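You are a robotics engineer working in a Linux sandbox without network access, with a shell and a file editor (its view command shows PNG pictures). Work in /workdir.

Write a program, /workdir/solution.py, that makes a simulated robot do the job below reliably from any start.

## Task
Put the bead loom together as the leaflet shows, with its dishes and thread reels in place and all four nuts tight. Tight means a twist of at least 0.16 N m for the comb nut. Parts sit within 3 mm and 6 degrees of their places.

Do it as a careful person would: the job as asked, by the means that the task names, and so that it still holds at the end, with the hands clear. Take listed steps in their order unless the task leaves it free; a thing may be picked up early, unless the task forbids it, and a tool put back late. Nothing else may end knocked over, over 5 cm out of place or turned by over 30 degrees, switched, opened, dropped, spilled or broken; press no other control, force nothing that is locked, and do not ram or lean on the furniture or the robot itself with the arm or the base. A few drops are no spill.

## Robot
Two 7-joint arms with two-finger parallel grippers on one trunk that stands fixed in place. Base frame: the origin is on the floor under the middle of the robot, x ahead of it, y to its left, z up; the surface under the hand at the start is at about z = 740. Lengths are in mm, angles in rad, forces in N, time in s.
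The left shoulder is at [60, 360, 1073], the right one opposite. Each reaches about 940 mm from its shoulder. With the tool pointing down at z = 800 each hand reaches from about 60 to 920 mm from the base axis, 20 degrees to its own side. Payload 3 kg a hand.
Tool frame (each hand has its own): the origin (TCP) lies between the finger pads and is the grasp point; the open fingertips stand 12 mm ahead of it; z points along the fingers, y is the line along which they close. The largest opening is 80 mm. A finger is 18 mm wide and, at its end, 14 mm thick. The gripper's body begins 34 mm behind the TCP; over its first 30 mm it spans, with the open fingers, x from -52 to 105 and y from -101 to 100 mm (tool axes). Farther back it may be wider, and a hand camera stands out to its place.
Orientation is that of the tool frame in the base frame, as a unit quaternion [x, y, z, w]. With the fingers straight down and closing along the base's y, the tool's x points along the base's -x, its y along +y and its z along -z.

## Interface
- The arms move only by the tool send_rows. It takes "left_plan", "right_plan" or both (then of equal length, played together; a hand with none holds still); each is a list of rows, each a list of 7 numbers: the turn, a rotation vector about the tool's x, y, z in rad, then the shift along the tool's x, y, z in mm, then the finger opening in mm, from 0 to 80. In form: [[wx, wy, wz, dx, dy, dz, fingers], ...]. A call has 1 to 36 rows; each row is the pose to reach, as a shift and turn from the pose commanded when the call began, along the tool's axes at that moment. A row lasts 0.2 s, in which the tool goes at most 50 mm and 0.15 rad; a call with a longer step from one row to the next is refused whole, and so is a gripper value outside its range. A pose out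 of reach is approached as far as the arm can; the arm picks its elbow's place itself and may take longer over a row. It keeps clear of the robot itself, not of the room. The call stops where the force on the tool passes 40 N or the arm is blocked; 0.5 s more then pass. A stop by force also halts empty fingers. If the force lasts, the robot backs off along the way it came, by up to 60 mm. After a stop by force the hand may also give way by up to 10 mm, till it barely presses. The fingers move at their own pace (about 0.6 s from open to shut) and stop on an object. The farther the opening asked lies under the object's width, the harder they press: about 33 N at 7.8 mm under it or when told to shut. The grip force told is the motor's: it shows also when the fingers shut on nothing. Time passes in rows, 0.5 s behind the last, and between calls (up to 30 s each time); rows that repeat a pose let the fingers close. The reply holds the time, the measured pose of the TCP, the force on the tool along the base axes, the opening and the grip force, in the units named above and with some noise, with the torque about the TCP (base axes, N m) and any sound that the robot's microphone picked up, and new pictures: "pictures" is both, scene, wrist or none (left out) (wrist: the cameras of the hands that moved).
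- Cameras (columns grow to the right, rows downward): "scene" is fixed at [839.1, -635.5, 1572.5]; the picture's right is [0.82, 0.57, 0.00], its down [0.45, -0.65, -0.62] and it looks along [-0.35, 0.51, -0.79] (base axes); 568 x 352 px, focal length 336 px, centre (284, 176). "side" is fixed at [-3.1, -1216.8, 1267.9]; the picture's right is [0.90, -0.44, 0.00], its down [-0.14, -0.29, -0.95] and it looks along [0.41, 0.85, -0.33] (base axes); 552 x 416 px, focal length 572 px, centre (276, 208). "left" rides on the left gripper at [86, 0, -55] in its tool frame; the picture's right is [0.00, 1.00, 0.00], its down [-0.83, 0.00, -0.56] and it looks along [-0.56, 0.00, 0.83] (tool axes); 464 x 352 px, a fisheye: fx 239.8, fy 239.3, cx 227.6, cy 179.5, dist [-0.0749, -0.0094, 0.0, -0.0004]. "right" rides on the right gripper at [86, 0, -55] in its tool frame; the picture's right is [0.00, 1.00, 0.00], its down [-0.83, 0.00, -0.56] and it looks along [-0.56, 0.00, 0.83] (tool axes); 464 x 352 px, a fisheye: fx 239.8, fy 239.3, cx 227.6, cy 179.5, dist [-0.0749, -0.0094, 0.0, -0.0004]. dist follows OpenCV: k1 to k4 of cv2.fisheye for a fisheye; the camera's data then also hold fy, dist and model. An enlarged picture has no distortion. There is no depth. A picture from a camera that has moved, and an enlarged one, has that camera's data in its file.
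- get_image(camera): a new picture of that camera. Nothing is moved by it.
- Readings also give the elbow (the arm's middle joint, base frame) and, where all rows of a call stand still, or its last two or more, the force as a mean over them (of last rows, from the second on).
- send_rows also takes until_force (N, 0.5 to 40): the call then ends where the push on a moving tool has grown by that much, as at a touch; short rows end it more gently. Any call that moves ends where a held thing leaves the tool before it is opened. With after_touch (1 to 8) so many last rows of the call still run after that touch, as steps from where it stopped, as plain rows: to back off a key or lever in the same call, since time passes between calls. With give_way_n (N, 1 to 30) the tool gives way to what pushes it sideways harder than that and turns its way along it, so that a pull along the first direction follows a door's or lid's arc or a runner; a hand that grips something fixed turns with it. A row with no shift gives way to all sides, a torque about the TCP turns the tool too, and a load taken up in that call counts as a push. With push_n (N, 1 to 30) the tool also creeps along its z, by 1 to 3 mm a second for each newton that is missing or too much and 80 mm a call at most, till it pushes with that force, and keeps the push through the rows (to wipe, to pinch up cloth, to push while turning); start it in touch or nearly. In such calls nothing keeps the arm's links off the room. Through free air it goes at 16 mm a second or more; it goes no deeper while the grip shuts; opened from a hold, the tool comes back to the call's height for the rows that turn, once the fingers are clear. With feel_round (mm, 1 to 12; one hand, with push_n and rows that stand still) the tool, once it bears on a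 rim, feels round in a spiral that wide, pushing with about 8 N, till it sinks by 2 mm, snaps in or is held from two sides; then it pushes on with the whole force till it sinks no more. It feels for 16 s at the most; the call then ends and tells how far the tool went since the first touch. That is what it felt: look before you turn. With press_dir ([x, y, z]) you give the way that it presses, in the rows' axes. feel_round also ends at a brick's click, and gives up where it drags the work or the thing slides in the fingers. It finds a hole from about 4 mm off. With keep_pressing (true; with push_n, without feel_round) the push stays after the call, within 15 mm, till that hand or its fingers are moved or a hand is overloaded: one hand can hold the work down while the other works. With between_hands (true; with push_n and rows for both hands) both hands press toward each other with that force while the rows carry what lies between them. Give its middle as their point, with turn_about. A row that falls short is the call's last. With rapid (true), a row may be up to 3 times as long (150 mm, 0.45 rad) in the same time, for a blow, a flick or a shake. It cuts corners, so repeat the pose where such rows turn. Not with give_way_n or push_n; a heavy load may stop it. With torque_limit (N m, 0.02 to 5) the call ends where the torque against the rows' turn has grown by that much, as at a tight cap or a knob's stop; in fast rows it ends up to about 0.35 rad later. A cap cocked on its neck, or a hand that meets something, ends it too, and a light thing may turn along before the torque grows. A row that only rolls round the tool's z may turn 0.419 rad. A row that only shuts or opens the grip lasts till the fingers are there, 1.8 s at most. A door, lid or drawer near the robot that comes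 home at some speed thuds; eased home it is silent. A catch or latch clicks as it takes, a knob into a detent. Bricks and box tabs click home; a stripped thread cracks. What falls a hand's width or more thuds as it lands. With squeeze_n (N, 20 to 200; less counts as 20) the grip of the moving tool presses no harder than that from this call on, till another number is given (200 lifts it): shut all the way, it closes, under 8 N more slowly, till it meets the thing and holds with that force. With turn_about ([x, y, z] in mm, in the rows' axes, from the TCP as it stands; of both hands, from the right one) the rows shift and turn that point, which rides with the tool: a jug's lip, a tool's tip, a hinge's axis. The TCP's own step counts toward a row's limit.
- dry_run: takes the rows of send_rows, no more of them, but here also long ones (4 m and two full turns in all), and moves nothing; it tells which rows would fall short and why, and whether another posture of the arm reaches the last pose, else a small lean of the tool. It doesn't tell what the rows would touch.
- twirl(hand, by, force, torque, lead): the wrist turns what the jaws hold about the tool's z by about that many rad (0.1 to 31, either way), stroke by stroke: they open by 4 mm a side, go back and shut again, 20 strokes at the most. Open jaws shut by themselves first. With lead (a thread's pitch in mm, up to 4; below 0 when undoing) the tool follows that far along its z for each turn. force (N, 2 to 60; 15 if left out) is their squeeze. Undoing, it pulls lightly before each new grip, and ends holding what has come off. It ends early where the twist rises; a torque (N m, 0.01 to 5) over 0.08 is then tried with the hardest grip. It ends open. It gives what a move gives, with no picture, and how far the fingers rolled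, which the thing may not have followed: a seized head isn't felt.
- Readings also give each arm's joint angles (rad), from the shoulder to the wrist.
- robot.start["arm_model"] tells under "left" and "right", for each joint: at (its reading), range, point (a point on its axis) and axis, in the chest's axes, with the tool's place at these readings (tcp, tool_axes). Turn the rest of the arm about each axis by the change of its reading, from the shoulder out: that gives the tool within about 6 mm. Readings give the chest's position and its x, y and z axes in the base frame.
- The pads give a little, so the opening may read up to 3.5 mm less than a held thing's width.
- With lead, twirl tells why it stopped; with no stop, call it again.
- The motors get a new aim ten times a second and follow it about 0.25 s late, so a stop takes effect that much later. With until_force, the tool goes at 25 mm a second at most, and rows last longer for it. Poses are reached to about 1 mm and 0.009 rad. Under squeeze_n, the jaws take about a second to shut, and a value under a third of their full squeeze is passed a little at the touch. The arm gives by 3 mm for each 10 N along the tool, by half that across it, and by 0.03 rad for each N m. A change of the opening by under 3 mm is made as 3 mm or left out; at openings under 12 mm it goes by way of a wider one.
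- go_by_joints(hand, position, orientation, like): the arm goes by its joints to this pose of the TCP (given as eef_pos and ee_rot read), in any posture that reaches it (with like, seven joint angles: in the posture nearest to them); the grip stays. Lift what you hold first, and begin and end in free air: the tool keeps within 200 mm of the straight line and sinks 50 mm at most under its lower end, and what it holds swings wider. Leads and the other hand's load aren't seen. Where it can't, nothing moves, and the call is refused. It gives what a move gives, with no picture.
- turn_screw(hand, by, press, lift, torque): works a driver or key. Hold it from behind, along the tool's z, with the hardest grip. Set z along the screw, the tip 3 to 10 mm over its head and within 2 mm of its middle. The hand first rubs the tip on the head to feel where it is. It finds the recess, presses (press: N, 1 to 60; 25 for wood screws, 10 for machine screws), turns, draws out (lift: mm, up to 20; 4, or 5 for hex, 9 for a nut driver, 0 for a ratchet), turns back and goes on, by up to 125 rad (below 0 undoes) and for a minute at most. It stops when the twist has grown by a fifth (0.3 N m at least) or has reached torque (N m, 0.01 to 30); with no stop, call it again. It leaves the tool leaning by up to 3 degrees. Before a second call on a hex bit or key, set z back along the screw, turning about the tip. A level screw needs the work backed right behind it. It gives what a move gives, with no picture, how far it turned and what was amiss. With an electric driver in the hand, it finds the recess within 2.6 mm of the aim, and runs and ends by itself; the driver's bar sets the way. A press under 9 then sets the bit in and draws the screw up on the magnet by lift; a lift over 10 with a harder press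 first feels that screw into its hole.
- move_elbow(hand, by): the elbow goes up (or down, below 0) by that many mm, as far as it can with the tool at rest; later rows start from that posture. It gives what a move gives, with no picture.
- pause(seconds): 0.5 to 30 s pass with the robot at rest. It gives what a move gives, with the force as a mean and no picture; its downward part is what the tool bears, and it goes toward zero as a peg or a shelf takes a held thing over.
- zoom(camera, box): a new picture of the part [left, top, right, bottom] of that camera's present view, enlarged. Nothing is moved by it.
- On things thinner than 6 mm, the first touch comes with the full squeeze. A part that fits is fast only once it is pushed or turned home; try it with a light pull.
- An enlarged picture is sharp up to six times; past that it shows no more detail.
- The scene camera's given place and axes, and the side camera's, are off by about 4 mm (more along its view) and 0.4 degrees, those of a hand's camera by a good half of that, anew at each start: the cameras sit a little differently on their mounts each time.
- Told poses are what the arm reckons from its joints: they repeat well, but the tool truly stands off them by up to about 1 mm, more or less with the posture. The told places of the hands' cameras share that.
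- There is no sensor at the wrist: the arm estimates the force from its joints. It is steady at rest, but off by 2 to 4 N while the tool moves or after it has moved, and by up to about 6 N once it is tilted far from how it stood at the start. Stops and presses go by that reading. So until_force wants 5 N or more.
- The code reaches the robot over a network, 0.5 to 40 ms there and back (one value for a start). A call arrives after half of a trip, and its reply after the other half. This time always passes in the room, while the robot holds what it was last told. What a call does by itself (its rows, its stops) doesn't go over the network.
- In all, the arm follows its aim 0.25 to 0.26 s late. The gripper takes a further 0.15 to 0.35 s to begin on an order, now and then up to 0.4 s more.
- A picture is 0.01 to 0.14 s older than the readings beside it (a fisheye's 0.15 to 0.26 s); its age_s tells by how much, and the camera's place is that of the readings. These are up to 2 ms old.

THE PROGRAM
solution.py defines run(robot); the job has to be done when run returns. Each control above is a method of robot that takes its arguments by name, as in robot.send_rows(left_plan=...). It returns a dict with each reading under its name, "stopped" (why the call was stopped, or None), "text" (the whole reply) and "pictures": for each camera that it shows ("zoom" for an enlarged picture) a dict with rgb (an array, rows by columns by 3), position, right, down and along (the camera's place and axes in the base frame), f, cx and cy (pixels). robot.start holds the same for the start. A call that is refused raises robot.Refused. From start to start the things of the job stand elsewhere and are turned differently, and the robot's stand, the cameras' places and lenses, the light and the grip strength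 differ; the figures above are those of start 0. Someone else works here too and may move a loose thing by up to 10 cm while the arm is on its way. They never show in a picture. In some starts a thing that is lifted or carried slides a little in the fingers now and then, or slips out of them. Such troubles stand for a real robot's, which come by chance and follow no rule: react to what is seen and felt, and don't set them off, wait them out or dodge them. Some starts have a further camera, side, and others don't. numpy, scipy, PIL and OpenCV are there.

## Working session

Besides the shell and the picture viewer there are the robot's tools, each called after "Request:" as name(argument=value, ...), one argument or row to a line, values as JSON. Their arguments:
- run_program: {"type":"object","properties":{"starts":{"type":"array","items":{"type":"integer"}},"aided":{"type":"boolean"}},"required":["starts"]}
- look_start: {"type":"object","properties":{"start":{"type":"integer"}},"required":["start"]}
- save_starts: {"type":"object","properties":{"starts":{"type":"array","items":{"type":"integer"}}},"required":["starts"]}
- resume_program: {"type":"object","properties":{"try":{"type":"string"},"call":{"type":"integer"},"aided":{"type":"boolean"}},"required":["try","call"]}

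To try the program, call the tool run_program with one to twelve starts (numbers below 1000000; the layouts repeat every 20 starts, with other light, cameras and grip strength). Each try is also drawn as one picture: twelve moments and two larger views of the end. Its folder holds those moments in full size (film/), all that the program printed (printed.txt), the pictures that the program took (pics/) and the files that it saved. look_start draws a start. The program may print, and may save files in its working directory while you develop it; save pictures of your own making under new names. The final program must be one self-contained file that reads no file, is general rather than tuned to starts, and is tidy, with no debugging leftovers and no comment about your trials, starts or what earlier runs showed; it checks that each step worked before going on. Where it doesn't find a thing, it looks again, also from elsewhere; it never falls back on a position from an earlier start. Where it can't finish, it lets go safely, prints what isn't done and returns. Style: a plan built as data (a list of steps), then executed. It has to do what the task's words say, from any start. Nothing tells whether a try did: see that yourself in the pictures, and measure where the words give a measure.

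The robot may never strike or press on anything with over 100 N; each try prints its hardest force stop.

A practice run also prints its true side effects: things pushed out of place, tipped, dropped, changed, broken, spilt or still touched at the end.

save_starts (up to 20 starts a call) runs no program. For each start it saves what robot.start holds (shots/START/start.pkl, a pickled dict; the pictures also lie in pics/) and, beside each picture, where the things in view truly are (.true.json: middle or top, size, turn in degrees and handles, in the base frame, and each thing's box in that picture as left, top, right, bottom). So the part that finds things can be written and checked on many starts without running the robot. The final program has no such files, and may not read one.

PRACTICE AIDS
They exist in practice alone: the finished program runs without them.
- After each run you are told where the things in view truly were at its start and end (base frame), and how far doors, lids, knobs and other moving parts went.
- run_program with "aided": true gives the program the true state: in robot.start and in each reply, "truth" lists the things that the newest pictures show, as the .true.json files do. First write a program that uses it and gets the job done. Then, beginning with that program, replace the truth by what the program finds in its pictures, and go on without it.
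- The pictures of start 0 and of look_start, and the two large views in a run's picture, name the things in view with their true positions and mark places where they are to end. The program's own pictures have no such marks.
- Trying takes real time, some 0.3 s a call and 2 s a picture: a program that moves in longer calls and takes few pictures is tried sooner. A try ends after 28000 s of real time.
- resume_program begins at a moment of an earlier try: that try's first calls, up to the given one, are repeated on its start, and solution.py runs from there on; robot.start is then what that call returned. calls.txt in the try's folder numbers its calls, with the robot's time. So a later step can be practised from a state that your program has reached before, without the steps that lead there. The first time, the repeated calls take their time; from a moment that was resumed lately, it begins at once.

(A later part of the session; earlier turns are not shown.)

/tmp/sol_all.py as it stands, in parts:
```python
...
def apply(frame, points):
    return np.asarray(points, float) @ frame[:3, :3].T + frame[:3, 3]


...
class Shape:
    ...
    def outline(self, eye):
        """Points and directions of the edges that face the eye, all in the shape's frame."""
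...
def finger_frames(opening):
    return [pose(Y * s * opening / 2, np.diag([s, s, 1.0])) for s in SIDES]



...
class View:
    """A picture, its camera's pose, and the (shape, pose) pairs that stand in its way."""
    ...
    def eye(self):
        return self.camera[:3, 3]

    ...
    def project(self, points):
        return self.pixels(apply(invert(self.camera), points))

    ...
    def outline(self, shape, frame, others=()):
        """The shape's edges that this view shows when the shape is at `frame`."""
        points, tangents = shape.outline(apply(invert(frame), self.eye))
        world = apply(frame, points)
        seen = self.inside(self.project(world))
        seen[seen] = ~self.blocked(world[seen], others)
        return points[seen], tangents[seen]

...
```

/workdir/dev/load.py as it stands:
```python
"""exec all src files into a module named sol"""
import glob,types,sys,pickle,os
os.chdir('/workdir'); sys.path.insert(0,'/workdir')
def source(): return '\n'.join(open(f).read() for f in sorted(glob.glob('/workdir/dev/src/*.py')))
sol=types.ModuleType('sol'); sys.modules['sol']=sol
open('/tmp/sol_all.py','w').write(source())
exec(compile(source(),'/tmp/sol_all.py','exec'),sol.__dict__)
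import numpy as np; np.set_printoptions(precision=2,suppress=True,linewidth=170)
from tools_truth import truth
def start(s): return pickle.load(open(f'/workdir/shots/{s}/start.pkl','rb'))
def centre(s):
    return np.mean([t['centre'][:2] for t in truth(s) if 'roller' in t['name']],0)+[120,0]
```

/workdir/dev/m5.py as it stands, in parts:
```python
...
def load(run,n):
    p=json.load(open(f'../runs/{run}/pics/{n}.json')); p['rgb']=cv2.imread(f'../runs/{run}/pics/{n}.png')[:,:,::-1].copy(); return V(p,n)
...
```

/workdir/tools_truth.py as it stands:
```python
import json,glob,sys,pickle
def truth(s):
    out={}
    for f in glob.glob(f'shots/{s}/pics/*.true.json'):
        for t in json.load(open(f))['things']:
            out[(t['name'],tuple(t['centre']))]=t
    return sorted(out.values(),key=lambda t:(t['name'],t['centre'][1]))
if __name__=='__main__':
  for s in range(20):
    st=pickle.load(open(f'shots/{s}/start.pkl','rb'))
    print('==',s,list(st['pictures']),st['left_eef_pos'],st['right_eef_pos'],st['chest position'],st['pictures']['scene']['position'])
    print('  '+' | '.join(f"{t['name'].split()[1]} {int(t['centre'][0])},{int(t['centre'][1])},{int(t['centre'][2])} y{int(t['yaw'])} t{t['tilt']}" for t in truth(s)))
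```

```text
truly, at the start (base frame, mm): loom cheek middle [530.0, 153.0, 808.0], turned -90.0 degrees; loom cheek middle [530.0, 253.0, 808.0], turned -90.0 degrees; loom cheek middle [530.0, -282.0, 808.0], turned 90.0 degrees; loom cheek middle [530.0, -382.0, 808.0], turned 90.0 degrees; warp roller middle [375.0, 190.0, 772.0], turned 90.0 degrees; warp comb middle [375.0, 130.0, 768.0], turned -90.0 degrees; bead dish middle [305.0, -99.0, 763.0], turned 98.0 degrees; thread reel middle [498.0, -461.0, 756.0], turned -65.0 degrees; warp roller middle [375.0, -320.0, 772.0], turned 90.0 degrees; warp comb middle [375.0, -260.0, 768.0], turned -90.0 degrees; bead dish middle [477.0, -294.0, 763.0], turned -155.0 degrees; thread reel middle [272.0, 259.0, 756.0], turned -132.0 degrees; comb nut middle [285.0, 95.0, 750.0], turned -28.0 degrees; comb nut middle [519.0, 341.0, 747.0], turned -43.0 degrees; comb nut middle [565.0, -421.0, 759.0], turned -141.0 degrees; comb nut middle [588.0, -348.0, 751.0], turned -97.0 degrees
truly, at the end (base frame, mm): loom cheek middle [530.0, 153.0, 808.0], turned -90.0 degrees; loom cheek middle [530.0, 253.0, 808.0], turned -90.0 degrees; loom cheek middle [530.0, -282.0, 808.0], turned 90.0 degrees; loom cheek middle [530.0, -382.0, 808.0], turned 90.0 degrees; warp roller middle [375.0, 190.0, 772.0], turned 90.0 degrees; warp comb middle [375.0, 130.0, 768.0], turned -90.0 degrees; bead dish middle [305.0, -99.0, 763.0], turned 98.0 degrees; thread reel middle [498.0, -461.0, 756.0], turned -65.0 degrees; warp roller middle [375.0, -320.0, 772.0], turned 90.0 degrees; warp comb middle [375.0, -260.0, 768.0], turned -90.0 degrees; bead dish middle [477.0, -294.0, 763.0], turned -155.0 degrees; thread reel middle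 [272.0, 259.0, 756.0], turned -132.0 degrees; comb nut middle [285.0, 95.0, 750.0], turned -28.0 degrees; comb nut middle [519.0, 341.0, 747.0], turned -43.0 degrees; comb nut middle [565.0, -421.0, 759.0], turned -141.0 degrees; comb nut middle [588.0, -348.0, 751.0], turned -97.0 degrees
left True [ 343.   66. 1015.] err [ 0.   0.1 -0.2] [ 0.5 -0.4  0.3  2.6  0.1  0.9  0.7]
left True [ 343.  316. 1015.] err [-0.3 -0.3  0.4] [ 0.3 -0.8 -0.1  2.9 -0.1  1.   0.2]
left True [ 588.  316. 1015.] err [ 0.4 -0.2 -0.5] [ 0.3  0.  -0.2  2.2  0.   0.9  0.1]
left True [ 588.   66. 1015.] err [-0.3 -0.8 -0.3] [ 0.5  0.2  0.   1.9 -0.   1.   0.5]
left True [540.3  16.  907.2] err [-0.1 -0.1  0.2] [ 0.6  0.3  0.1  2.1 -0.   0.7  0.6]
left True [455.6  16.  866.3] err [ 0.4 -0.1  0.5] [ 0.6  0.3  0.1  2.3 -0.   0.6  0.7]
left True [492.   21.1 887.7] err [ 0.4 -0.4 -0.3] [ 0.4  0.3  0.3  2.2 -0.1  0.6 -0.8]
left True [462.4  11.8 902.5] err [ 0.2 -0.3  0.1] [ 0.2  0.2  0.5  2.3 -0.2  0.7 -2.2]
left True [490.2  11.3 887.7] err [-0.3 -0.6 -0. ] [ 0.7  0.3 -0.1  2.2  0.   0.6  1.9]
right True [ 343. -194. 1015.] err [-0.2  0.  -0.1] [ 0.2 -0.7  0.3  2.8  0.3  1.   0.3]
right True [ 343. -444. 1015.] err [-0.4  0.4 -0.4] [-0.2 -0.8 -0.1  2.9 -0.1  1.  -0.2]
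right True [ 588. -444. 1015.] err [ 0.3 -0.3 -0.3] [-0.1  0.  -0.1  2.2  0.   0.9 -0.2]
right True [ 588. -194. 1015.] err [-0.2 -0.1  0.3] [ 0.2  0.1  0.1  2.1 -0.   0.9  0.3]
right True [ 540.3 -144.   907.2] err [ 0.2  0.2 -0.1] [ 0.2  0.2  0.2  2.3 -0.1  0.7  0.5]
right True [ 455.6 -144.   866.3] err [ 0.  -0.3  0.4] [ 0.3  0.1  0.2  2.6 -0.1  0.5  0.5]
right True [ 492.  -149.1  887.7] err [ 0.7 -0.1 -0.3] [ 0.1  0.1  0.3  2.5 -0.1  0.6 -1.1]
right True [ 462.4 -139.8  902.5] err [-0.3  0.4  0.5] [ 0.1  0.   0.4  2.5 -0.   0.6 -2.5]
right True [ 490.2 -139.3  887.7] err [ 0.2 -0.   0.3] [ 0.3  0.1  0.2  2.5 -0.   0.6  1.7]
clock 142.5

start 6: the program ran to its end; ended at 131 s after 156 calls; force stops 0; side effects: none; picture: runs/010_start6/film.png
truly, at the start (base frame, mm): loom cheek middle [530.0, 253.0, 808.0], turned -90.0 degrees; loom cheek middle [530.0, 353.0, 808.0], turned -90.0 degrees; loom cheek middle [530.0, -182.0, 808.0], turned 90.0 degrees; loom cheek middle [530.0, -282.0, 808.0], turned 90.0 degrees; warp roller middle [375.0, 290.0, 772.0], turned 90.0 degrees; warp comb middle [375.0, 230.0, 768.0], turned -90.0 degrees; bead dish middle [273.0, 7.0, 757.0], turned -71.0 degrees; thread reel middle [275.0, -254.0, 756.0], turned 103.0 degrees; warp roller middle [375.0, -220.0, 772.0], turned 90.0 degrees; warp comb middle [375.0, -160.0, 768.0], turned -90.0 degrees; bead dish middle [284.0, -105.0, 759.0], turned -173.0 degrees; thread reel middle [297.0, 174.0, 768.0], turned 10.0 degrees; comb nut middle [304.0, 119.0, 759.0], turned -156.0 degrees; comb nut middle [354.0, 69.0, 759.0], turned 111.0 degrees; comb nut middle [467.0, -275.0, 759.0], turned 59.0 degrees; comb nut middle [614.0, -284.0, 747.0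], turned 6.0 degrees
truly, at the end (base frame, mm): loom cheek middle [530.0, 253.0, 808.0], turned -90.0 degrees; loom cheek middle [530.0, 353.0, 808.0], turned -90.0 degrees; loom cheek middle [530.0, -182.0, 808.0], turned 90.0 degrees; loom cheek middle [530.0, -282.0, 808.0], turned 90.0 degrees; warp roller middle [375.0, 290.0, 772.0], turned 90.0 degrees; warp comb middle [375.0, 230.0, 768.0], turned -90.0 degrees; bead dish middle [273.0, 7.0, 757.0], turned -71.0 degrees; thread reel middle [275.0, -254.0, 756.0], turned 103.0 degrees; warp roller middle [375.0, -220.0, 772.0], turned 90.0 degrees; warp comb middle [375.0, -160.0, 768.0], turned -90.0 degrees; bead dish middle [284.0, -105.0, 759.0], turned -173.0 degrees; thread reel middle [297.0, 174.0, 768.0], turned 10.0 degrees; comb nut middle [304.0, 119.0, 759.0], turned -156.0 degrees; comb nut middle [354.0, 69.0, 759.0], turned 111.0 degrees; comb nut middle [467.0, -275.0, 759.0], turned 59.0 degrees; comb nut middle [614.0, -284.0, 747.0], turned 6.0 degrees
left True [ 347.  170. 1015.] err [ 0.3 -0.5  0. ] [ 0.4 -0.6  0.2  2.8  0.1  0.9  0.5]
left True [ 347.  420. 1015.] err [-0.4  0.1 -0.6] [ 0.  -0.8 -0.2  2.9 -0.2  1.  -0.1]
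left True [ 592.  420. 1015.] err [ 0.5 -0.2 -0.1] [ 0.1  0.  -0.2  2.2  0.   0.9 -0.1]
left True [ 592.  170. 1015.] err [ 0.1 -0.3 -0.2] [ 0.3  0.1 -0.   2.1  0.   0.9  0.3]
left True [544.3 120.  907.2] err [ 0.1  0.1 -0.2] [ 0.4  0.2  0.   2.3 -0.   0.7  0.5]
left True [459.6 120.  866.3] err [0.  0.  0.1] [ 0.5  0.1  0.1  2.5 -0.   0.5  0.6]
left True [496.  125.1 887.7] err [-0.1 -0.3  0.3] [ 0.3  0.2  0.2  2.4 -0.1  0.6 -1. ]
left True [466.4 115.8 902.5] err [ 0.3 -0.5 -0.4] [ 0.2  0.1  0.4  2.5 -0.1  0.6 -2.4]
left True [494.2 115.3 887.7] err [-0.2 -0.6 -0. ] [ 0.5  0.2  0.   2.4 -0.   0.6  1.7]
right True [ 347.  -90. 1015.] err [-0.1 -0.1 -0.3] [ 0.3 -0.4  0.4  2.6  0.2  0.9  0.6]
right True [ 347. -340. 1015.] err [-0.8 -0.5  0.1] [ 0.1 -0.8  0.   2.9  0.   1.   0.1]
right True [ 592. -340. 1015.] err [-0.2 -0.1 -0.5] [0.  0.  0.  2.2 0.  0.9 0. ]
right True [ 592.  -90. 1015.] err [-0.4 -0.5 -0.3] [ 0.3  0.2  0.2  2.  -0.   1.   0.5]
right True [544.3 -40.  907.2] err [-0.1  0.2 -0.4] [ 0.4  0.3  0.2  2.1 -0.1  0.7  0.7]
right True [459.6 -40.  866.3] err [ 0.  -0.2 -0. ] [ 0.4  0.2  0.2  2.4 -0.1  0.5  0.8]
right True [496.  -45.1 887.7] err [-0.1 -0.4 -0.1] [ 0.2  0.3  0.5  2.3 -0.2  0.6 -0.8]
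right True [466.4 -35.8 902.5] err [ 0.1 -0.1  0.2] [-0.   0.2  0.7  2.3 -0.3  0.7 -2.1]
right True [494.2 -35.3 887.7] err [ 0.3 -0.1 -0. ] [ 0.5  0.3  0.1  2.2 -0.   0.6  1.9]
clock 131.0

start 8: the program ran to its end; ended at 124 s after 153 calls; force stops 0; side effects: none; picture: runs/010_start8/film.png
truly, at the start (base frame, mm): loom cheek middle [630.0, 153.0, 808.0], turned -90.0 degrees; loom cheek middle [630.0, 253.0, 808.0], turned -90.0 degrees; loom cheek middle [630.0, -282.0, 808.0], turned 90.0 degrees; loom cheek middle [630.0, -382.0, 808.0], turned 90.0 degrees; warp roller middle [475.0, 190.0, 772.0], turned 90.0 degrees; warp comb middle [475.0, 130.0, 768.0], turned -90.0 degrees; bead dish middle [427.0, 283.0, 763.0], turned -37.0 degrees; thread reel middle [456.0, -153.0, 768.0], turned 39.0 degrees; warp roller middle [475.0, -320.0, 772.0], turned 90.0 degrees; warp comb middle [475.0, -260.0, 768.0], turned -90.0 degrees; bead dish middle [373.0, -9.0, 751.0], turned -166.0 degrees; thread reel middle [489.0, 258.0, 768.0], turned -2.0 degrees; comb nut middle [385.0, 188.0, 750.0], turned -96.0 degrees; comb nut middle [574.0, 135.0, 759.0], turned -3.0 degrees; comb nut middle [414.0, -462.0, 747.0], turned -148.0 degrees; comb nut middle [376.0, -413.0, 747.0], turned 39.0 degrees
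truly, at the end (base frame, mm): loom cheek middle [630.0, 153.0, 808.0], turned -90.0 degrees; loom cheek middle [630.0, 253.0, 808.0], turned -90.0 degrees; loom cheek middle [630.0, -282.0, 808.0], turned 90.0 degrees; loom cheek middle [630.0, -382.0, 808.0], turned 90.0 degrees; warp roller middle [475.0, 190.0, 772.0], turned 90.0 degrees; warp comb middle [475.0, 130.0, 768.0], turned -90.0 degrees; bead dish middle [427.0, 283.0, 763.0], turned -37.0 degrees; thread reel middle [456.0, -153.0, 768.0], turned 39.0 degrees; warp roller middle [475.0, -320.0, 772.0], turned 90.0 degrees; warp comb middle [475.0, -260.0, 768.0], turned -90.0 degrees; bead dish middle [373.0, -9.0, 751.0], turned -166.0 degrees; thread reel middle [489.0, 258.0, 768.0], turned -2.0 degrees; comb nut middle [385.0, 188.0, 750.0], turned -96.0 degrees; comb nut middle [574.0, 135.0, 759.0], turned -3.0 degrees; comb nut middle [414.0, -462.0, 747.0], turned -148.0 degrees; comb nut middle [376.0, -413.0, 747.0], turned 39.0 degrees
left True [ 443.   66. 1015.] err [-0.2 -0.6 -0.5] [ 0.3 -0.1  0.3  2.4  0.   0.9  0.6]
left True [ 443.  316. 1015.] err [ 0.5  0.  -0.1] [ 0.1 -0.4 -0.   2.7 -0.   0.9  0.1]
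left True [ 688.  316. 1015.] err [-0.3  0.4 -0.6] [ 0.1  0.3 -0.   1.8  0.   1.   0.1]
left True [ 688.   66. 1015.] err [ 0.  -0.8 -0.1] [ 0.4  0.5  0.1  1.5 -0.   1.1  0.5]
left True [640.3  16.  907.2] err [ 0.3 -0.5 -0.2] [ 0.5  0.6  0.1  1.7 -0.1  0.9  0.6]
left True [555.6  16.  866.3] err [-0.1 -0.4 -0.3] [ 0.5  0.5  0.1  2.  -0.1  0.7  0.7]
left True [592.   21.1 887.7] err [-0.1  0.1 -0.2] [ 0.2  0.5  0.4  1.9 -0.3  0.8 -0.8]
left True [562.4  11.8 902.5] err [-0.3 -0.3 -0.3] [-0.   0.5  0.7  2.  -0.4  0.8 -2.1]
left True [590.2  11.3 887.7] err [ 0.2 -0.3 -0.4] [ 0.7  0.5 -0.1  1.9  0.   0.8  1.8]
right True [ 443. -194. 1015.] err [-0.1  0.3 -0.1] [ 0.2 -0.3  0.2  2.6  0.1  0.9  0.3]
right True [ 443. -444. 1015.] err [-0.6 -0.8  0.1] [-0.1 -0.4 -0.1  2.6 -0.1  0.9 -0.2]
right True [ 688. -444. 1015.] err [ 0.1 -0.3  0.6] [-0.   0.3 -0.1  1.8  0.   1.  -0.2]
right True [ 688. -194. 1015.] err [-0.1  0.  -0.3] [ 0.2  0.4  0.   1.7 -0.   1.1  0.3]
right True [ 640.3 -144.   907.2] err [ 0.5  0.  -0.3] [ 0.3  0.4  0.   1.9 -0.   0.8  0.4]
right True [ 555.6 -144.   866.3] err [ 0.3 -0.3 -0.4] [ 0.3  0.3  0.1  2.3 -0.   0.6  0.4]
right True [ 592.  -149.1  887.7] err [ 0.  -0.8 -0.4] [ 0.1  0.3  0.3  2.1 -0.2  0.7 -1.1]
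right True [ 562.4 -139.8  902.5] err [-0.4 -0.4 -0.4] [-0.1  0.3  0.6  2.2 -0.2  0.7 -2.4]
right True [ 590.2 -139.3  887.7] err [ 0.3 -0.  -0.6] [ 0.5  0.3 -0.1  2.1  0.   0.7  1.6]
clock 123.7

start 10: the program ran to its end; ended at 155 s after 156 calls; force stops 0; side effects: none; picture: runs/010_start10/film.png
truly, at the start (base frame, mm): loom cheek middle [530.0, 203.0, 808.0], turned -90.0 degrees; loom cheek middle [530.0, 303.0, 808.0], turned -90.0 degrees; loom cheek middle [530.0, -232.0, 808.0], turned 90.0 degrees; loom cheek middle [530.0, -332.0, 808.0], turned 90.0 degrees; warp roller middle [375.0, 240.0, 772.0], turned 90.0 degrees; warp comb middle [375.0, 180.0, 768.0], turned -90.0 degrees; bead dish middle [413.0, 320.0, 763.0], turned 84.0 degrees; thread reel middle [373.0, 90.0, 768.0], turned -95.0 degrees; warp roller middle [375.0, -270.0, 772.0], turned 90.0 degrees; warp comb middle [375.0, -210.0, 768.0], turned -90.0 degrees; bead dish middle [463.0, -338.0, 763.0], turned 128.0 degrees; thread reel middle [468.0, 316.0, 768.0], turned 119.0 degrees; comb nut middle [274.0, 179.0, 747.0], turned -96.0 degrees; comb nut middle [471.0, 212.0, 759.0], turned -68.0 degrees; comb nut middle [584.0, -295.0, 751.0], turned 179.0 degrees; comb nut middle [327.0, -415.0, 747.0], turned 75.0 degrees
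truly, at the end (base frame, mm): loom cheek middle [530.0, 203.0, 808.0], turned -90.0 degrees; loom cheek middle [530.0, 303.0, 808.0], turned -90.0 degrees; loom cheek middle [530.0, -232.0, 808.0], turned 90.0 degrees; loom cheek middle [530.0, -332.0, 808.0], turned 90.0 degrees; warp roller middle [375.0, 240.0, 772.0], turned 90.0 degrees; warp comb middle [375.0, 180.0, 768.0], turned -90.0 degrees; bead dish middle [413.0, 320.0, 763.0], turned 84.0 degrees; thread reel middle [373.0, 90.0, 768.0], turned -95.0 degrees; warp roller middle [375.0, -270.0, 772.0], turned 90.0 degrees; warp comb middle [375.0, -210.0, 768.0], turned -90.0 degrees; bead dish middle [463.0, -338.0, 763.0], turned 128.0 degrees; thread reel middle [468.0, 316.0, 768.0], turned 119.0 degrees; comb nut middle [274.0, 179.0, 747.0], turned -96.0 degrees; comb nut middle [471.0, 212.0, 759.0], turned -68.0 degrees; comb nut middle [584.0, -295.0, 751.0], turned 179.0 degrees; comb nut middle [327.0, -415.0, 747.0], turned 75.0 degrees
left True [ 343.  110. 1015.] err [-0.4  0.6  0.2] [ 0.4 -0.5  0.3  2.7  0.2  0.9  0.6]
left True [ 343.  360. 1015.] err [ 0.3 -0.1 -0.1] [ 0.1 -0.8 -0.1  2.9 -0.1  1.   0.1]
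left True [ 588.  360. 1015.] err [ 0.2  0.  -0.4] [ 0.1  0.  -0.1  2.2  0.   0.9  0. ]
left True [ 588.  110. 1015.] err [-0.2 -0.2 -0.3] [ 0.3  0.2  0.1  2.  -0.   1.   0.5]
left True [540.3  60.  907.2] err [-0.6 -0.1  0.3] [ 0.4  0.3  0.1  2.2 -0.1  0.7  0.6]
left True [455.6  60.  866.3] err [-0.2  0.3  0.5] [ 0.5  0.2  0.2  2.4 -0.1  0.5  0.7]
left True [492.   65.1 887.7] err [-0.8  0.  -0.4] [ 0.2  0.2  0.4  2.3 -0.1  0.6 -0.9]
left True [462.4  55.8 902.5] err [-0.3  0.2  0.4] [ 0.1  0.2  0.6  2.4 -0.2  0.6 -2.2]
left True [490.2  55.3 887.7] err [-0.2  0.1 -0.2] [ 0.5  0.2  0.1  2.3 -0.   0.6  1.8]
right True [ 343. -150. 1015.] err [-0.9 -0.4 -0.6] [ 0.3 -0.6  0.4  2.8  0.2  0.9  0.4]
right True [ 343. -400. 1015.] err [-0.6  0.1 -0.1] [-0.1 -0.8 -0.1  2.9 -0.1  1.  -0.1]
right True [ 588. -400. 1015.] err [-0.3  0.3 -0.4] [-0.   0.  -0.1  2.2  0.   0.9 -0.1]
right True [ 588. -150. 1015.] err [-0.1  0.3 -0.3] [ 0.2  0.1  0.1  2.1 -0.   1.   0.4]
right True [ 540.3 -100.   907.2] err [-0.6 -0.3 -0.4] [ 0.3  0.2  0.2  2.2 -0.1  0.7  0.5]
right True [ 455.6 -100.   866.3] err [ 0.  -0.4 -0.6] [ 0.4  0.2  0.2  2.5 -0.1  0.5  0.6]
right True [ 492.  -105.1  887.7] err [ 0.  -0.  -0.2] [ 0.2  0.2  0.4  2.4 -0.1  0.6 -0.9]
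right True [462.4 -95.8 902.5] err [-0.2  0.1 -0.1] [ 0.   0.1  0.5  2.5 -0.1  0.6 -2.4]
right True [490.2 -95.3 887.7] err [-0.5 -0.2 -0.3] [ 0.4  0.2  0.1  2.4 -0.   0.6  1.8]
clock 155.2

start 11: the program ran to its end; ended at 147 s after 158 calls; force stops 0; side effects: none; picture: runs/010_start11/film.png
truly, at the start (base frame, mm): loom cheek middle [630.0, 153.0, 808.0], turned -90.0 degrees; loom cheek middle [630.0, 253.0, 808.0], turned -90.0 degrees; loom cheek middle [630.0, -282.0, 808.0], turned 90.0 degrees; loom cheek middle [630.0, -382.0, 808.0], turned 90.0 degrees; warp roller middle [475.0, 190.0, 772.0], turned 90.0 degrees; warp comb middle [475.0, 130.0, 768.0], turned -90.0 degrees; bead dish middle [683.0, 193.0, 760.0], turned -15.0 degrees; thread reel middle [372.0, -132.0, 753.0], turned 94.0 degrees; warp roller middle [475.0, -320.0, 772.0], turned 90.0 degrees; warp comb middle [475.0, -260.0, 768.0], turned -90.0 degrees; bead dish middle [369.0, -2.0, 751.0], turned 88.0 degrees; thread reel middle [389.0, 342.0, 756.0], turned -166.0 degrees; comb nut middle [645.0, 330.0, 747.0], turned -144.0 degrees; comb nut middle [579.0, 220.0, 759.0], turned 112.0 degrees; comb nut middle [579.0, -268.0, 759.0], turned 52.0 degrees; comb nut middle [381.0, -177.0, 751.0], turned 85.0 degrees
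truly, at the end (base frame, mm): loom cheek middle [630.0, 153.0, 808.0], turned -90.0 degrees; loom cheek middle [630.0, 253.0, 808.0], turned -90.0 degrees; loom cheek middle [630.0, -282.0, 808.0], turned 90.0 degrees; loom cheek middle [630.0, -382.0, 808.0], turned 90.0 degrees; warp roller middle [475.0, 190.0, 772.0], turned 90.0 degrees; warp comb middle [475.0, 130.0, 768.0], turned -90.0 degrees; bead dish middle [683.0, 193.0, 760.0], turned -15.0 degrees; thread reel middle [372.0, -132.0, 753.0], turned 94.0 degrees; warp roller middle [475.0, -320.0, 772.0], turned 90.0 degrees; warp comb middle [475.0, -260.0, 768.0], turned -90.0 degrees; bead dish middle [369.0, -2.0, 751.0], turned 88.0 degrees; thread reel middle [389.0, 342.0, 756.0], turned -166.0 degrees; comb nut middle [645.0, 330.0, 747.0], turned -144.0 degrees; comb nut middle [579.0, 220.0, 759.0], turned 112.0 degrees; comb nut middle [579.0, -268.0, 759.0], turned 52.0 degrees; comb nut middle [381.0, -177.0, 751.0], turned 85.0 degrees
left True [ 447.   66. 1015.] err [ 0.2 -0.1 -0.3] [ 0.4 -0.1  0.3  2.4  0.   0.9  0.6]
left True [ 447.  316. 1015.] err [ 0.1  0.1 -0.6] [ 0.2 -0.4 -0.   2.7 -0.   0.9  0.1]
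left True [ 692.  316. 1015.] err [ 0.7 -0.5  0. ] [ 0.1  0.3 -0.1  1.8  0.   1.   0.1]
left True [ 692.   66. 1015.] err [ 0.5 -0.6  0.2] [ 0.4  0.5  0.1  1.5 -0.   1.1  0.5]
left True [644.3  16.  907.2] err [ 0.4 -0.3  0.3] [ 0.5  0.6  0.1  1.7 -0.1  0.9  0.6]
left True [559.6  16.  866.3] err [ 0.4 -0.5  0.4] [ 0.5  0.5  0.1  2.  -0.1  0.7  0.6]
left True [596.   21.1 887.7] err [0.3 0.  0.4] [ 0.2  0.5  0.4  1.9 -0.2  0.8 -0.8]
left True [566.4  11.8 902.5] err [ 0.1 -0.6  0.6] [ 0.   0.5  0.6  2.  -0.4  0.8 -2.1]
left True [594.2  11.3 887.7] err [0.3 0.2 0.6] [ 0.7  0.5 -0.1  1.9  0.1  0.8  1.7]
right True [ 447. -194. 1015.] err [ 0.2 -0.3 -0.1] [ 0.2 -0.3  0.2  2.6  0.1  0.9  0.3]
right True [ 447. -444. 1015.] err [-0.8 -0.3  0. ] [-0.1 -0.4 -0.2  2.6 -0.1  0.9 -0.2]
right True [ 692. -444. 1015.] err [-0.4 -0.1 -0.3] [-0.   0.3 -0.1  1.8  0.   1.  -0.2]
right True [ 692. -194. 1015.] err [ 0.1 -0.2 -0.8] [ 0.3  0.4  0.   1.7 -0.   1.1  0.3]
right True [ 644.3 -144.   907.2] err [-0.1 -0.3 -0.4] [ 0.3  0.4  0.   1.9 -0.   0.8  0.4]
right True [ 559.6 -144.   866.3] err [-0.1 -0.3 -0. ] [ 0.4  0.3  0.1  2.2 -0.   0.6  0.4]
right True [ 596.  -149.1  887.7] err [-0.2 -0.4 -0.3] [ 0.1  0.4  0.3  2.1 -0.2  0.7 -1.1]
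right True [ 566.4 -139.8  902.5] err [-0.3 -0.3 -0.1] [-0.1  0.3  0.5  2.2 -0.2  0.7 -2.4]
right True [ 594.2 -139.3  887.7] err [ 0.2 -0.2  0.1] [ 0.5  0.3 -0.1  2.1  0.1  0.7  1.6]
clock 146.8

start 12: the program ran to its end; ended at 136 s after 156 calls; force stops 0; side effects: none; picture: runs/010_start12/film.png
truly, at the start (base frame, mm): loom cheek middle [680.0, 252.0, 808.0], turned -90.0 degrees; loom cheek middle [680.0, 352.0, 808.0], turned -90.0 degrees; loom cheek middle [680.0, -182.0, 808.0], turned 90.0 degrees; loom cheek middle [680.0, -282.0, 808.0], turned 90.0 degrees; warp roller middle [525.0, 290.0, 772.0], turned 90.0 degrees; warp comb middle [525.0, 230.0, 768.0], turned -90.0 degrees; bead dish middle [483.0, -24.0, 763.0], turned 105.0 degrees; thread reel middle [429.0, 112.0, 756.0], turned -60.0 degrees; warp roller middle [525.0, -220.0, 772.0], turned 90.0 degrees; warp comb middle [525.0, -160.0, 768.0], turned -90.0 degrees; bead dish middle [545.0, 158.0, 763.0], turned 93.0 degrees; thread reel middle [645.0, 432.0, 753.0], turned 179.0 degrees; comb nut middle [737.0, 205.0, 747.0], turned 53.0 degrees; comb nut middle [425.0, 374.0, 747.0], turned -21.0 degrees; comb nut middle [460.0, -89.0, 759.0], turned 32.0 degrees; comb nut middle [721.0, -217.0, 759.0], turned -120.0 degrees
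truly, at the end (base frame, mm): loom cheek middle [680.0, 252.0, 808.0], turned -90.0 degrees; loom cheek middle [680.0, 352.0, 808.0], turned -90.0 degrees; loom cheek middle [680.0, -182.0, 808.0], turned 90.0 degrees; loom cheek middle [680.0, -282.0, 808.0], turned 90.0 degrees; warp roller middle [525.0, 290.0, 772.0], turned 90.0 degrees; warp comb middle [525.0, 230.0, 768.0], turned -90.0 degrees; bead dish middle [483.0, -24.0, 763.0], turned 105.0 degrees; thread reel middle [429.0, 112.0, 756.0], turned -60.0 degrees; warp roller middle [525.0, -220.0, 772.0], turned 90.0 degrees; warp comb middle [525.0, -160.0, 768.0], turned -90.0 degrees; bead dish middle [545.0, 158.0, 763.0], turned 93.0 degrees; thread reel middle [645.0, 432.0, 753.0], turned 179.0 degrees; comb nut middle [737.0, 205.0, 747.0], turned 53.0 degrees; comb nut middle [425.0, 374.0, 747.0], turned -21.0 degrees; comb nut middle [460.0, -89.0, 759.0], turned 32.0 degrees; comb nut middle [721.0, -217.0, 759.0], turned -120.0 degrees
left True [ 495.  162. 1015.] err [-0.1  0.3 -0.4] [ 0.3 -0.1  0.2  2.4  0.   0.9  0.4]
left True [ 495.  412. 1015.] err [ 0.5  0.1 -0.8] [ 0.  -0.3 -0.1  2.5 -0.   0.9 -0.1]
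left True [ 740.  412. 1015.] err [ 0.1 -0.2  0.5] [ 0.   0.5 -0.1  1.6  0.1  1.1 -0.1]
left True [ 740.  162. 1015.] err [ 0.4 -0.4 -0.2] [ 0.3  0.6 -0.   1.4  0.   1.2  0.3]
left True [692.3 112.  907.2] err [-0.1 -0.5  0.2] [ 0.4  0.6  0.   1.7 -0.   0.9  0.4]
left True [607.6 112.  866.3] err [ 0.3  0.2 -0.2] [ 0.4  0.4  0.   2.  -0.   0.7  0.4]
left True [644.  117.1 887.7] err [ 0.1 -0.3 -0.3] [ 0.1  0.5  0.3  1.9 -0.2  0.8 -1. ]
left True [614.4 107.8 902.5] err [ 0.5 -0.4  0.2] [-0.1  0.5  0.5  2.  -0.3  0.8 -2.4]
left True [642.2 107.3 887.7] err [0.1 0.2 0.4] [ 0.6  0.5 -0.2  1.9  0.1  0.8  1.5]
right True [ 495.  -98. 1015.] err [-0.5  0.6 -0.3] [ 0.2 -0.1  0.3  2.3  0.   0.9  0.5]
right True [ 495. -348. 1015.] err [ 0.2 -0.4  0.1] [-0.  -0.3  0.   2.5  0.   0.9  0. ]
right True [ 740. -348. 1015.] err [ 0.4 -0.1 -0.5] [-0.   0.5  0.   1.6 -0.   1.1  0. ]
right True [ 740.  -98. 1015.] err [-0.2  0.1  0.1] [ 0.3  0.6  0.1  1.3 -0.1  1.2  0.4]
right True [692.3 -48.  907.2] err [-0.7  0.2 -0. ] [ 0.4  0.7  0.1  1.5 -0.1  0.9  0.5]
right True [607.6 -48.  866.3] err [-0.2 -0.4  0.2] [ 0.4  0.5  0.1  1.9 -0.1  0.7  0.6]
right True [644.  -53.1 887.7] err [ 0.4 -0.1 -0.3] [ 0.1  0.6  0.4  1.8 -0.3  0.8 -0.9]
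right True [614.4 -43.8 902.5] err [0.1 0.3 0.2] [-0.1  0.6  0.7  1.9 -0.5  0.9 -2.2]
right True [642.2 -43.3 887.7] err [-0.2  0.2  0.4] [ 0.6  0.6 -0.1  1.8  0.1  0.8  1.7]
clock 136.5

start 13: the program ran to its end; ended at 146 s after 156 calls; force stops 0; side effects: none; picture: runs/010_start13/film.png
truly, at the start (base frame, mm): loom cheek middle [530.0, 253.0, 808.0], turned -90.0 degrees; loom cheek middle [530.0, 353.0, 808.0], turned -90.0 degrees; loom cheek middle [530.0, -182.0, 808.0], turned 90.0 degrees; loom cheek middle [530.0, -282.0, 808.0], turned 90.0 degrees; warp roller middle [375.0, 290.0, 772.0], turned 90.0 degrees; warp comb middle [375.0, 230.0, 768.0], turned -90.0 degrees; bead dish middle [272.0, 125.0, 751.0], turned 115.0 degrees; thread reel middle [330.0, -384.0, 756.0], turned 123.0 degrees; warp roller middle [375.0, -220.0, 772.0], turned 90.0 degrees; warp comb middle [375.0, -160.0, 768.0], turned -90.0 degrees; bead dish middle [272.0, -9.0, 751.0], turned -69.0 degrees; thread reel middle [444.0, 396.0, 768.0], turned -157.0 degrees; comb nut middle [429.0, 452.0, 747.0], turned 167.0 degrees; comb nut middle [260.0, 272.0, 747.0], turned 49.0 degrees; comb nut middle [259.0, -203.0, 747.0], turned -55.0 degrees; comb nut middle [265.0, -301.0, 747.0], turned 78.0 degrees
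truly, at the end (base frame, mm): loom cheek middle [530.0, 253.0, 808.0], turned -90.0 degrees; loom cheek middle [530.0, 353.0, 808.0], turned -90.0 degrees; loom cheek middle [530.0, -182.0, 808.0], turned 90.0 degrees; loom cheek middle [530.0, -282.0, 808.0], turned 90.0 degrees; warp roller middle [375.0, 290.0, 772.0], turned 90.0 degrees; warp comb middle [375.0, 230.0, 768.0], turned -90.0 degrees; bead dish middle [272.0, 125.0, 751.0], turned 115.0 degrees; thread reel middle [330.0, -384.0, 756.0], turned 123.0 degrees; warp roller middle [375.0, -220.0, 772.0], turned 90.0 degrees; warp comb middle [375.0, -160.0, 768.0], turned -90.0 degrees; bead dish middle [272.0, -9.0, 751.0], turned -69.0 degrees; thread reel middle [444.0, 396.0, 768.0], turned -157.0 degrees; comb nut middle [429.0, 452.0, 747.0], turned 167.0 degrees; comb nut middle [260.0, 272.0, 747.0], turned 49.0 degrees; comb nut middle [259.0, -203.0, 747.0], turned -55.0 degrees; comb nut middle [265.0, -301.0, 747.0], turned 78.0 degrees
left True [ 343.  166. 1015.] err [-0.4  0.7 -0.6] [ 0.3 -0.6  0.3  2.8  0.2  0.9  0.4]
left True [ 343.  416. 1015.] err [0.  0.2 0.3] [-0.  -0.8 -0.2  2.9 -0.1  1.  -0.1]
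left True [ 588.  416. 1015.] err [0.1 0.1 0.2] [ 0.1  0.  -0.2  2.2  0.   0.9 -0.1]
left True [ 588.  166. 1015.] err [-0.7 -0.4  0.5] [ 0.3  0.1  0.1  2.1 -0.   0.9  0.4]
left True [540.3 116.  907.2] err [-0.8  0.3 -0.2] [ 0.4  0.2  0.1  2.3 -0.   0.7  0.5]
left True [455.6 116.  866.3] err [-0.3  0.8  0.5] [ 0.4  0.1  0.1  2.5 -0.   0.5  0.6]
left True [492.  121.1 887.7] err [-0.3  0.6  0.5] [ 0.2  0.2  0.3  2.4 -0.1  0.6 -1. ]
left True [462.4 111.8 902.5] err [-0.4  0.2 -0. ] [ 0.1  0.1  0.4  2.5 -0.1  0.6 -2.4]
left True [490.2 111.3 887.7] err [-0.6  0.3 -0.1] [ 0.4  0.2  0.1  2.4 -0.   0.6  1.7]
right True [ 343.  -94. 1015.] err [-0.1  0.  -0.1] [ 0.5 -0.4  0.3  2.7  0.2  0.9  0.6]
right True [ 343. -344. 1015.] err [-0.6 -0.1 -0.3] [ 0.2 -0.8 -0.1  2.9 -0.1  1.   0.1]
right True [ 588. -344. 1015.] err [ 0.  -0.4 -0.2] [ 0.2  0.  -0.2  2.2  0.   0.9  0. ]
right True [ 588.  -94. 1015.] err [-0.2  0.5  0. ] [ 0.4  0.2  0.1  2.  -0.   1.   0.5]
right True [540.3 -44.  907.2] err [-0.5 -0.5  0.4] [ 0.5  0.3  0.1  2.1 -0.   0.7  0.6]
right True [455.6 -44.  866.3] err [ 0.2 -0.2 -0.4] [ 0.5  0.2  0.1  2.4 -0.1  0.5  0.7]
right True [492.  -49.1 887.7] err [ 0.3 -0.  -0. ] [ 0.3  0.3  0.3  2.3 -0.1  0.6 -0.9]
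right True [462.4 -39.8 902.5] err [ 0.3 -0.2 -0. ] [ 0.2  0.2  0.5  2.3 -0.2  0.6 -2.2]
right True [490.2 -39.3 887.7] err [-0.3  0.1  0.4] [ 0.6  0.2 -0.   2.3 -0.   0.6  1.8]
clock 146.4

start 15: the program ran to its end; ended at 141 s after 156 calls; force stops 0; side effects: none; picture: runs/010_start15/film.png
truly, at the start (base frame, mm): loom cheek middle [580.0, 203.0, 808.0], turned -90.0 degrees; loom cheek middle [580.0, 303.0, 808.0], turned -90.0 degrees; loom cheek middle [580.0, -232.0, 808.0], turned 90.0 degrees; loom cheek middle [580.0, -332.0, 808.0], turned 90.0 degrees; warp roller middle [425.0, 240.0, 772.0], turned 90.0 degrees; warp comb middle [425.0, 180.0, 768.0], turned -90.0 degrees; bead dish middle [349.0, 122.0, 763.0], turned -74.0 degrees; thread reel middle [419.0, -404.0, 756.0], turned 77.0 degrees; warp roller middle [425.0, -270.0, 772.0], turned 90.0 degrees; warp comb middle [425.0, -210.0, 768.0], turned -90.0 degrees; bead dish middle [635.0, -260.0, 759.0], turned 86.0 degrees; thread reel middle [327.0, -68.0, 756.0], turned 10.0 degrees; comb nut middle [542.0, 295.0, 759.0], turned 59.0 degrees; comb nut middle [546.0, 224.0, 759.0], turned -152.0 degrees; comb nut middle [575.0, -431.0, 747.0], turned 69.0 degrees; comb nut middle [334.0, -374.0, 751.0], turned -89.0 degrees
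truly, at the end (base frame, mm): loom cheek middle [580.0, 203.0, 808.0], turned -90.0 degrees; loom cheek middle [580.0, 303.0, 808.0], turned -90.0 degrees; loom cheek middle [580.0, -232.0, 808.0], turned 90.0 degrees; loom cheek middle [580.0, -332.0, 808.0], turned 90.0 degrees; warp roller middle [425.0, 240.0, 772.0], turned 90.0 degrees; warp comb middle [425.0, 180.0, 768.0], turned -90.0 degrees; bead dish middle [349.0, 122.0, 763.0], turned -74.0 degrees; thread reel middle [419.0, -404.0, 756.0], turned 77.0 degrees; warp roller middle [425.0, -270.0, 772.0], turned 90.0 degrees; warp comb middle [425.0, -210.0, 768.0], turned -90.0 degrees; bead dish middle [635.0, -260.0, 759.0], turned 86.0 degrees; thread reel middle [327.0, -68.0, 756.0], turned 10.0 degrees; comb nut middle [542.0, 295.0, 759.0], turned 59.0 degrees; comb nut middle [546.0, 224.0, 759.0], turned -152.0 degrees; comb nut middle [575.0, -431.0, 747.0], turned 69.0 degrees; comb nut middle [334.0, -374.0, 751.0], turned -89.0 degrees
left True [ 399.  118. 1015.] err [-0.5  0.1  0.5] [ 0.4 -0.3  0.2  2.6  0.1  0.9  0.6]
left True [ 399.  368. 1015.] err [-0.6 -0.2 -0.2] [ 0.1 -0.6 -0.2  2.8 -0.1  0.9  0.1]
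left True [ 644.  368. 1015.] err [-0.2 -0.2 -0.2] [ 0.2  0.2 -0.2  2.   0.   1.  -0. ]
left True [ 644.  118. 1015.] err [-0.4 -0.3 -0.1] [ 0.4  0.3 -0.   1.8  0.   1.   0.4]
left True [596.3  68.  907.2] err [-0.2  0.2 -0.1] [ 0.5  0.4 -0.   2.   0.   0.8  0.5]
left True [511.6  68.  866.3] err [-0.3  0.3 -0.3] [ 0.6  0.3 -0.   2.3  0.   0.6  0.6]
left True [548.   73.1 887.7] err [ 0.1 -0.1 -0.6] [ 0.3  0.3  0.2  2.2 -0.1  0.7 -1. ]
left True [518.4  63.8 902.5] err [-0.2  0.  -0.4] [ 0.1  0.3  0.5  2.2 -0.2  0.7 -2.3]
left True [546.2  63.3 887.7] err [-0.7 -0.2 -0. ] [ 0.7  0.3 -0.1  2.1  0.1  0.7  1.7]
right True [ 399. -142. 1015.] err [-0.3  0.2  0.5] [ 0.2 -0.4  0.4  2.6  0.2  0.9  0.4]
right True [ 399. -392. 1015.] err [-0.1 -0.1  0.3] [-0.1 -0.6 -0.   2.8 -0.   0.9 -0.1]
right True [ 644. -392. 1015.] err [0.5 0.  0. ] [-0.   0.2 -0.   2.   0.   1.  -0.1]
right True [ 644. -142. 1015.] err [ 0.3  0.1 -0.2] [ 0.2  0.3  0.1  1.8 -0.   1.   0.4]
right True [596.3 -92.  907.2] err [-0.3 -0.2  0.5] [ 0.3  0.4  0.2  2.  -0.1  0.8  0.5]
right True [511.6 -92.  866.3] err [ 0.   0.1 -0. ] [ 0.4  0.3  0.2  2.3 -0.1  0.6  0.6]
right True [548.  -97.1 887.7] err [-0.2 -0.3  0.2] [ 0.1  0.3  0.4  2.2 -0.2  0.7 -0.9]
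right True [518.4 -87.8 902.5] err [ 0.2 -0.4  0.4] [-0.1  0.3  0.6  2.3 -0.3  0.7 -2.3]
right True [546.2 -87.3 887.7] err [-0.2  0.5 -0.2] [ 0.5  0.3  0.   2.2 -0.   0.6  1.7]
clock 141.4

start 17: the program ran to its end; ended at 138 s after 156 calls; force stops 0; side effects: none; picture: runs/010_start17/film.png
truly, at the start (base frame, mm): loom cheek middle [630.0, 303.0, 808.0], turned -90.0 degrees; loom cheek middle [630.0, 403.0, 808.0], turned -90.0 degrees; loom cheek middle [630.0, -132.0, 808.0], turned 90.0 degrees; loom cheek middle [630.0, -232.0, 808.0], turned 90.0 degrees; warp roller middle [475.0, 340.0, 772.0], turned 90.0 degrees; warp comb middle [475.0, 280.0, 768.0], turned -90.0 degrees; bead dish middle [369.0, -177.0, 751.0], turned -155.0 degrees; thread reel middle [690.0, 182.0, 756.0], turned -97.0 degrees; warp roller middle [475.0, -170.0, 772.0], turned 90.0 degrees; warp comb middle [475.0, -110.0, 768.0], turned -90.0 degrees; bead dish middle [373.0, -47.0, 757.0], turned -6.0 degrees; thread reel middle [429.0, 485.0, 756.0], turned 44.0 degrees; comb nut middle [564.0, 299.0, 759.0], turned 13.0 degrees; comb nut middle [382.0, 480.0, 747.0], turned -106.0 degrees; comb nut middle [475.0, -300.0, 747.0], turned -36.0 degrees; comb nut middle [689.0, -224.0, 747.0], turned -17.0 degrees
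truly, at the end (base frame, mm): loom cheek middle [630.0, 303.0, 808.0], turned -90.0 degrees; loom cheek middle [630.0, 403.0, 808.0], turned -90.0 degrees; loom cheek middle [630.0, -132.0, 808.0], turned 90.0 degrees; loom cheek middle [630.0, -232.0, 808.0], turned 90.0 degrees; warp roller middle [475.0, 340.0, 772.0], turned 90.0 degrees; warp comb middle [475.0, 280.0, 768.0], turned -90.0 degrees; bead dish middle [369.0, -177.0, 751.0], turned -155.0 degrees; thread reel middle [690.0, 182.0, 756.0], turned -97.0 degrees; warp roller middle [475.0, -170.0, 772.0], turned 90.0 degrees; warp comb middle [475.0, -110.0, 768.0], turned -90.0 degrees; bead dish middle [373.0, -47.0, 757.0], turned -6.0 degrees; thread reel middle [429.0, 485.0, 756.0], turned 44.0 degrees; comb nut middle [564.0, 299.0, 759.0], turned 13.0 degrees; comb nut middle [382.0, 480.0, 747.0], turned -106.0 degrees; comb nut middle [475.0, -300.0, 747.0], turned -36.0 degrees; comb nut middle [689.0, -224.0, 747.0], turned -17.0 degrees
left True [ 443.  214. 1015.] err [-0.4 -0.5 -0.2] [ 0.2 -0.3  0.2  2.6  0.1  0.9  0.3]
left True [ 443.  464. 1015.] err [-0.3 -0.2  0. ] [-0.1 -0.4 -0.2  2.6 -0.1  0.9 -0.2]
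left True [ 688.  464. 1015.] err [ 0.5 -0.7 -0.2] [-0.   0.3 -0.2  1.8  0.1  1.  -0.2]
left True [ 688.  214. 1015.] err [-0.2 -0.7 -0.2] [ 0.3  0.3 -0.   1.8  0.   1.   0.2]
left True [640.3 164.  907.2] err [-0.3 -0.5 -0.4] [ 0.3  0.4  0.   2.  -0.   0.8  0.3]
left True [555.6 164.  866.3] err [ 0.  -0.3 -0.3] [ 0.4  0.3  0.   2.3 -0.   0.6  0.4]
left True [592.  169.1 887.7] err [-0.4 -0.4 -0.5] [ 0.1  0.3  0.3  2.2 -0.1  0.7 -1.1]
left True [562.4 159.8 902.5] err [-0.3 -0.4 -0.6] [-0.1  0.3  0.5  2.2 -0.2  0.7 -2.5]
left True [590.2 159.3 887.7] err [ 0.3 -0.3  0.2] [ 0.5  0.3 -0.1  2.2  0.1  0.7  1.5]
right True [ 443.  -46. 1015.] err [-0.3 -0.1  0. ] [ 0.3 -0.1  0.4  2.3  0.   0.9  0.7]
right True [ 443. -296. 1015.] err [-0.3 -0.5  0.6] [ 0.1 -0.4  0.1  2.7  0.   0.9  0.1]
right True [ 688. -296. 1015.] err [0.1 0.1 0.4] [ 0.1  0.3  0.   1.8 -0.   1.   0.1]
right True [ 688.  -46. 1015.] err [-0.6  0.1  0.1] [ 0.3  0.5  0.1  1.5 -0.1  1.1  0.5]
right True [640.3   4.  907.2] err [-0.6  0.   0.2] [ 0.4  0.6  0.2  1.7 -0.1  0.9  0.6]
right True [555.6   4.  866.3] err [-0.3 -0.3  0.4] [ 0.5  0.5  0.2  2.  -0.1  0.7  0.7]
right True [592.   -1.1 887.7] err [ 0.  -0.2  0.4] [ 0.2  0.6  0.4  1.9 -0.3  0.8 -0.8]
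right True [562.4   8.2 902.5] err [-0.4 -0.1  0.2] [-0.   0.6  0.7  1.9 -0.5  0.9 -2.1]
right True [590.2   8.7 887.7] err [-0.2  0.1  0.1] [ 0.6  0.5 -0.   1.8  0.   0.8  1.8]
clock 137.6
```

```bash
cd /workdir && cat >> dev/load.py <<'E'
import cv2
def unpack(d,mount=None):
    cam=d['camera'] if mount is None else d['tool']@mount
    v=sol.View(dict(rgb=cv2.imdecode(d['png'],1),f=d['f'],cx=d['cx'],cy=d['cy']),cam,[(sh,d['tool']@f) for sh,f in [(sol.PALM,np.eye(4))]+[(sol.FINGER,f) for f in sol.finger_frames(d['opening'])]])
    v.tool,v.opening=d['tool'],d['opening']; return v
COL=[0,1,3,4,6,8,10,11,12,13,15,17]
def col(s): return pickle.load(open(f'/workdir/runs/010_start{s}/out.pkl','rb'))
def draw(v,pieces=(),text='',size=None,others=(),colour=(0,255,0)):
    im=np.ascontiguousarray(v.rgb[:,:,::-1]); 
    for shape,frame in pieces:
        p,_=v.outline(shape,frame,others)
        for u in v.project(sol.apply(frame,p)): cv2.circle(im,tuple(int(round(a*8)) for a in u),10,colour,-1,cv2.LINE_AA,3)
    if size: k=size/max(im.shape[:2]); im=cv2.resize(im,None,fx=k,fy=k,interpolation=cv2.INTER_AREA if k<1 else cv2.INTER_CUBIC)
    cv2.putText(im,text,(3,13),0,.42,(0,255,255),1); return im
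def mont(ims,cols,path='/workdir/v/a.png'):
    H=max(i.shape[0] for i in ims); W=max(i.shape[1] for i in ims)
    ims=[np.pad(i,((0,H-i.shape[0]),(0,W-i.shape[1]),(0,0))) for i in ims]
    while len(ims)%cols: ims.append(np.zeros_like(ims[0]))
    cv2.imwrite(path,np.vstack([np.hstack(ims[i:i+cols]) for i in range(0,len(ims),cols)]))
E
cd dev && python3 -c "
from load import *
mont([draw(unpack(col(s)['leaflet']),text=str(s)) for s in COL],4)"
```

```text
Traceback (most recent call last):
  File "<string>", line 3, in <module>
    mont([draw(unpack(col(s)['leaflet']),text=str(s)) for s in COL],4)
                      ~~~~~~^^^^^^^^^^^
KeyError: 'leaflet'
```

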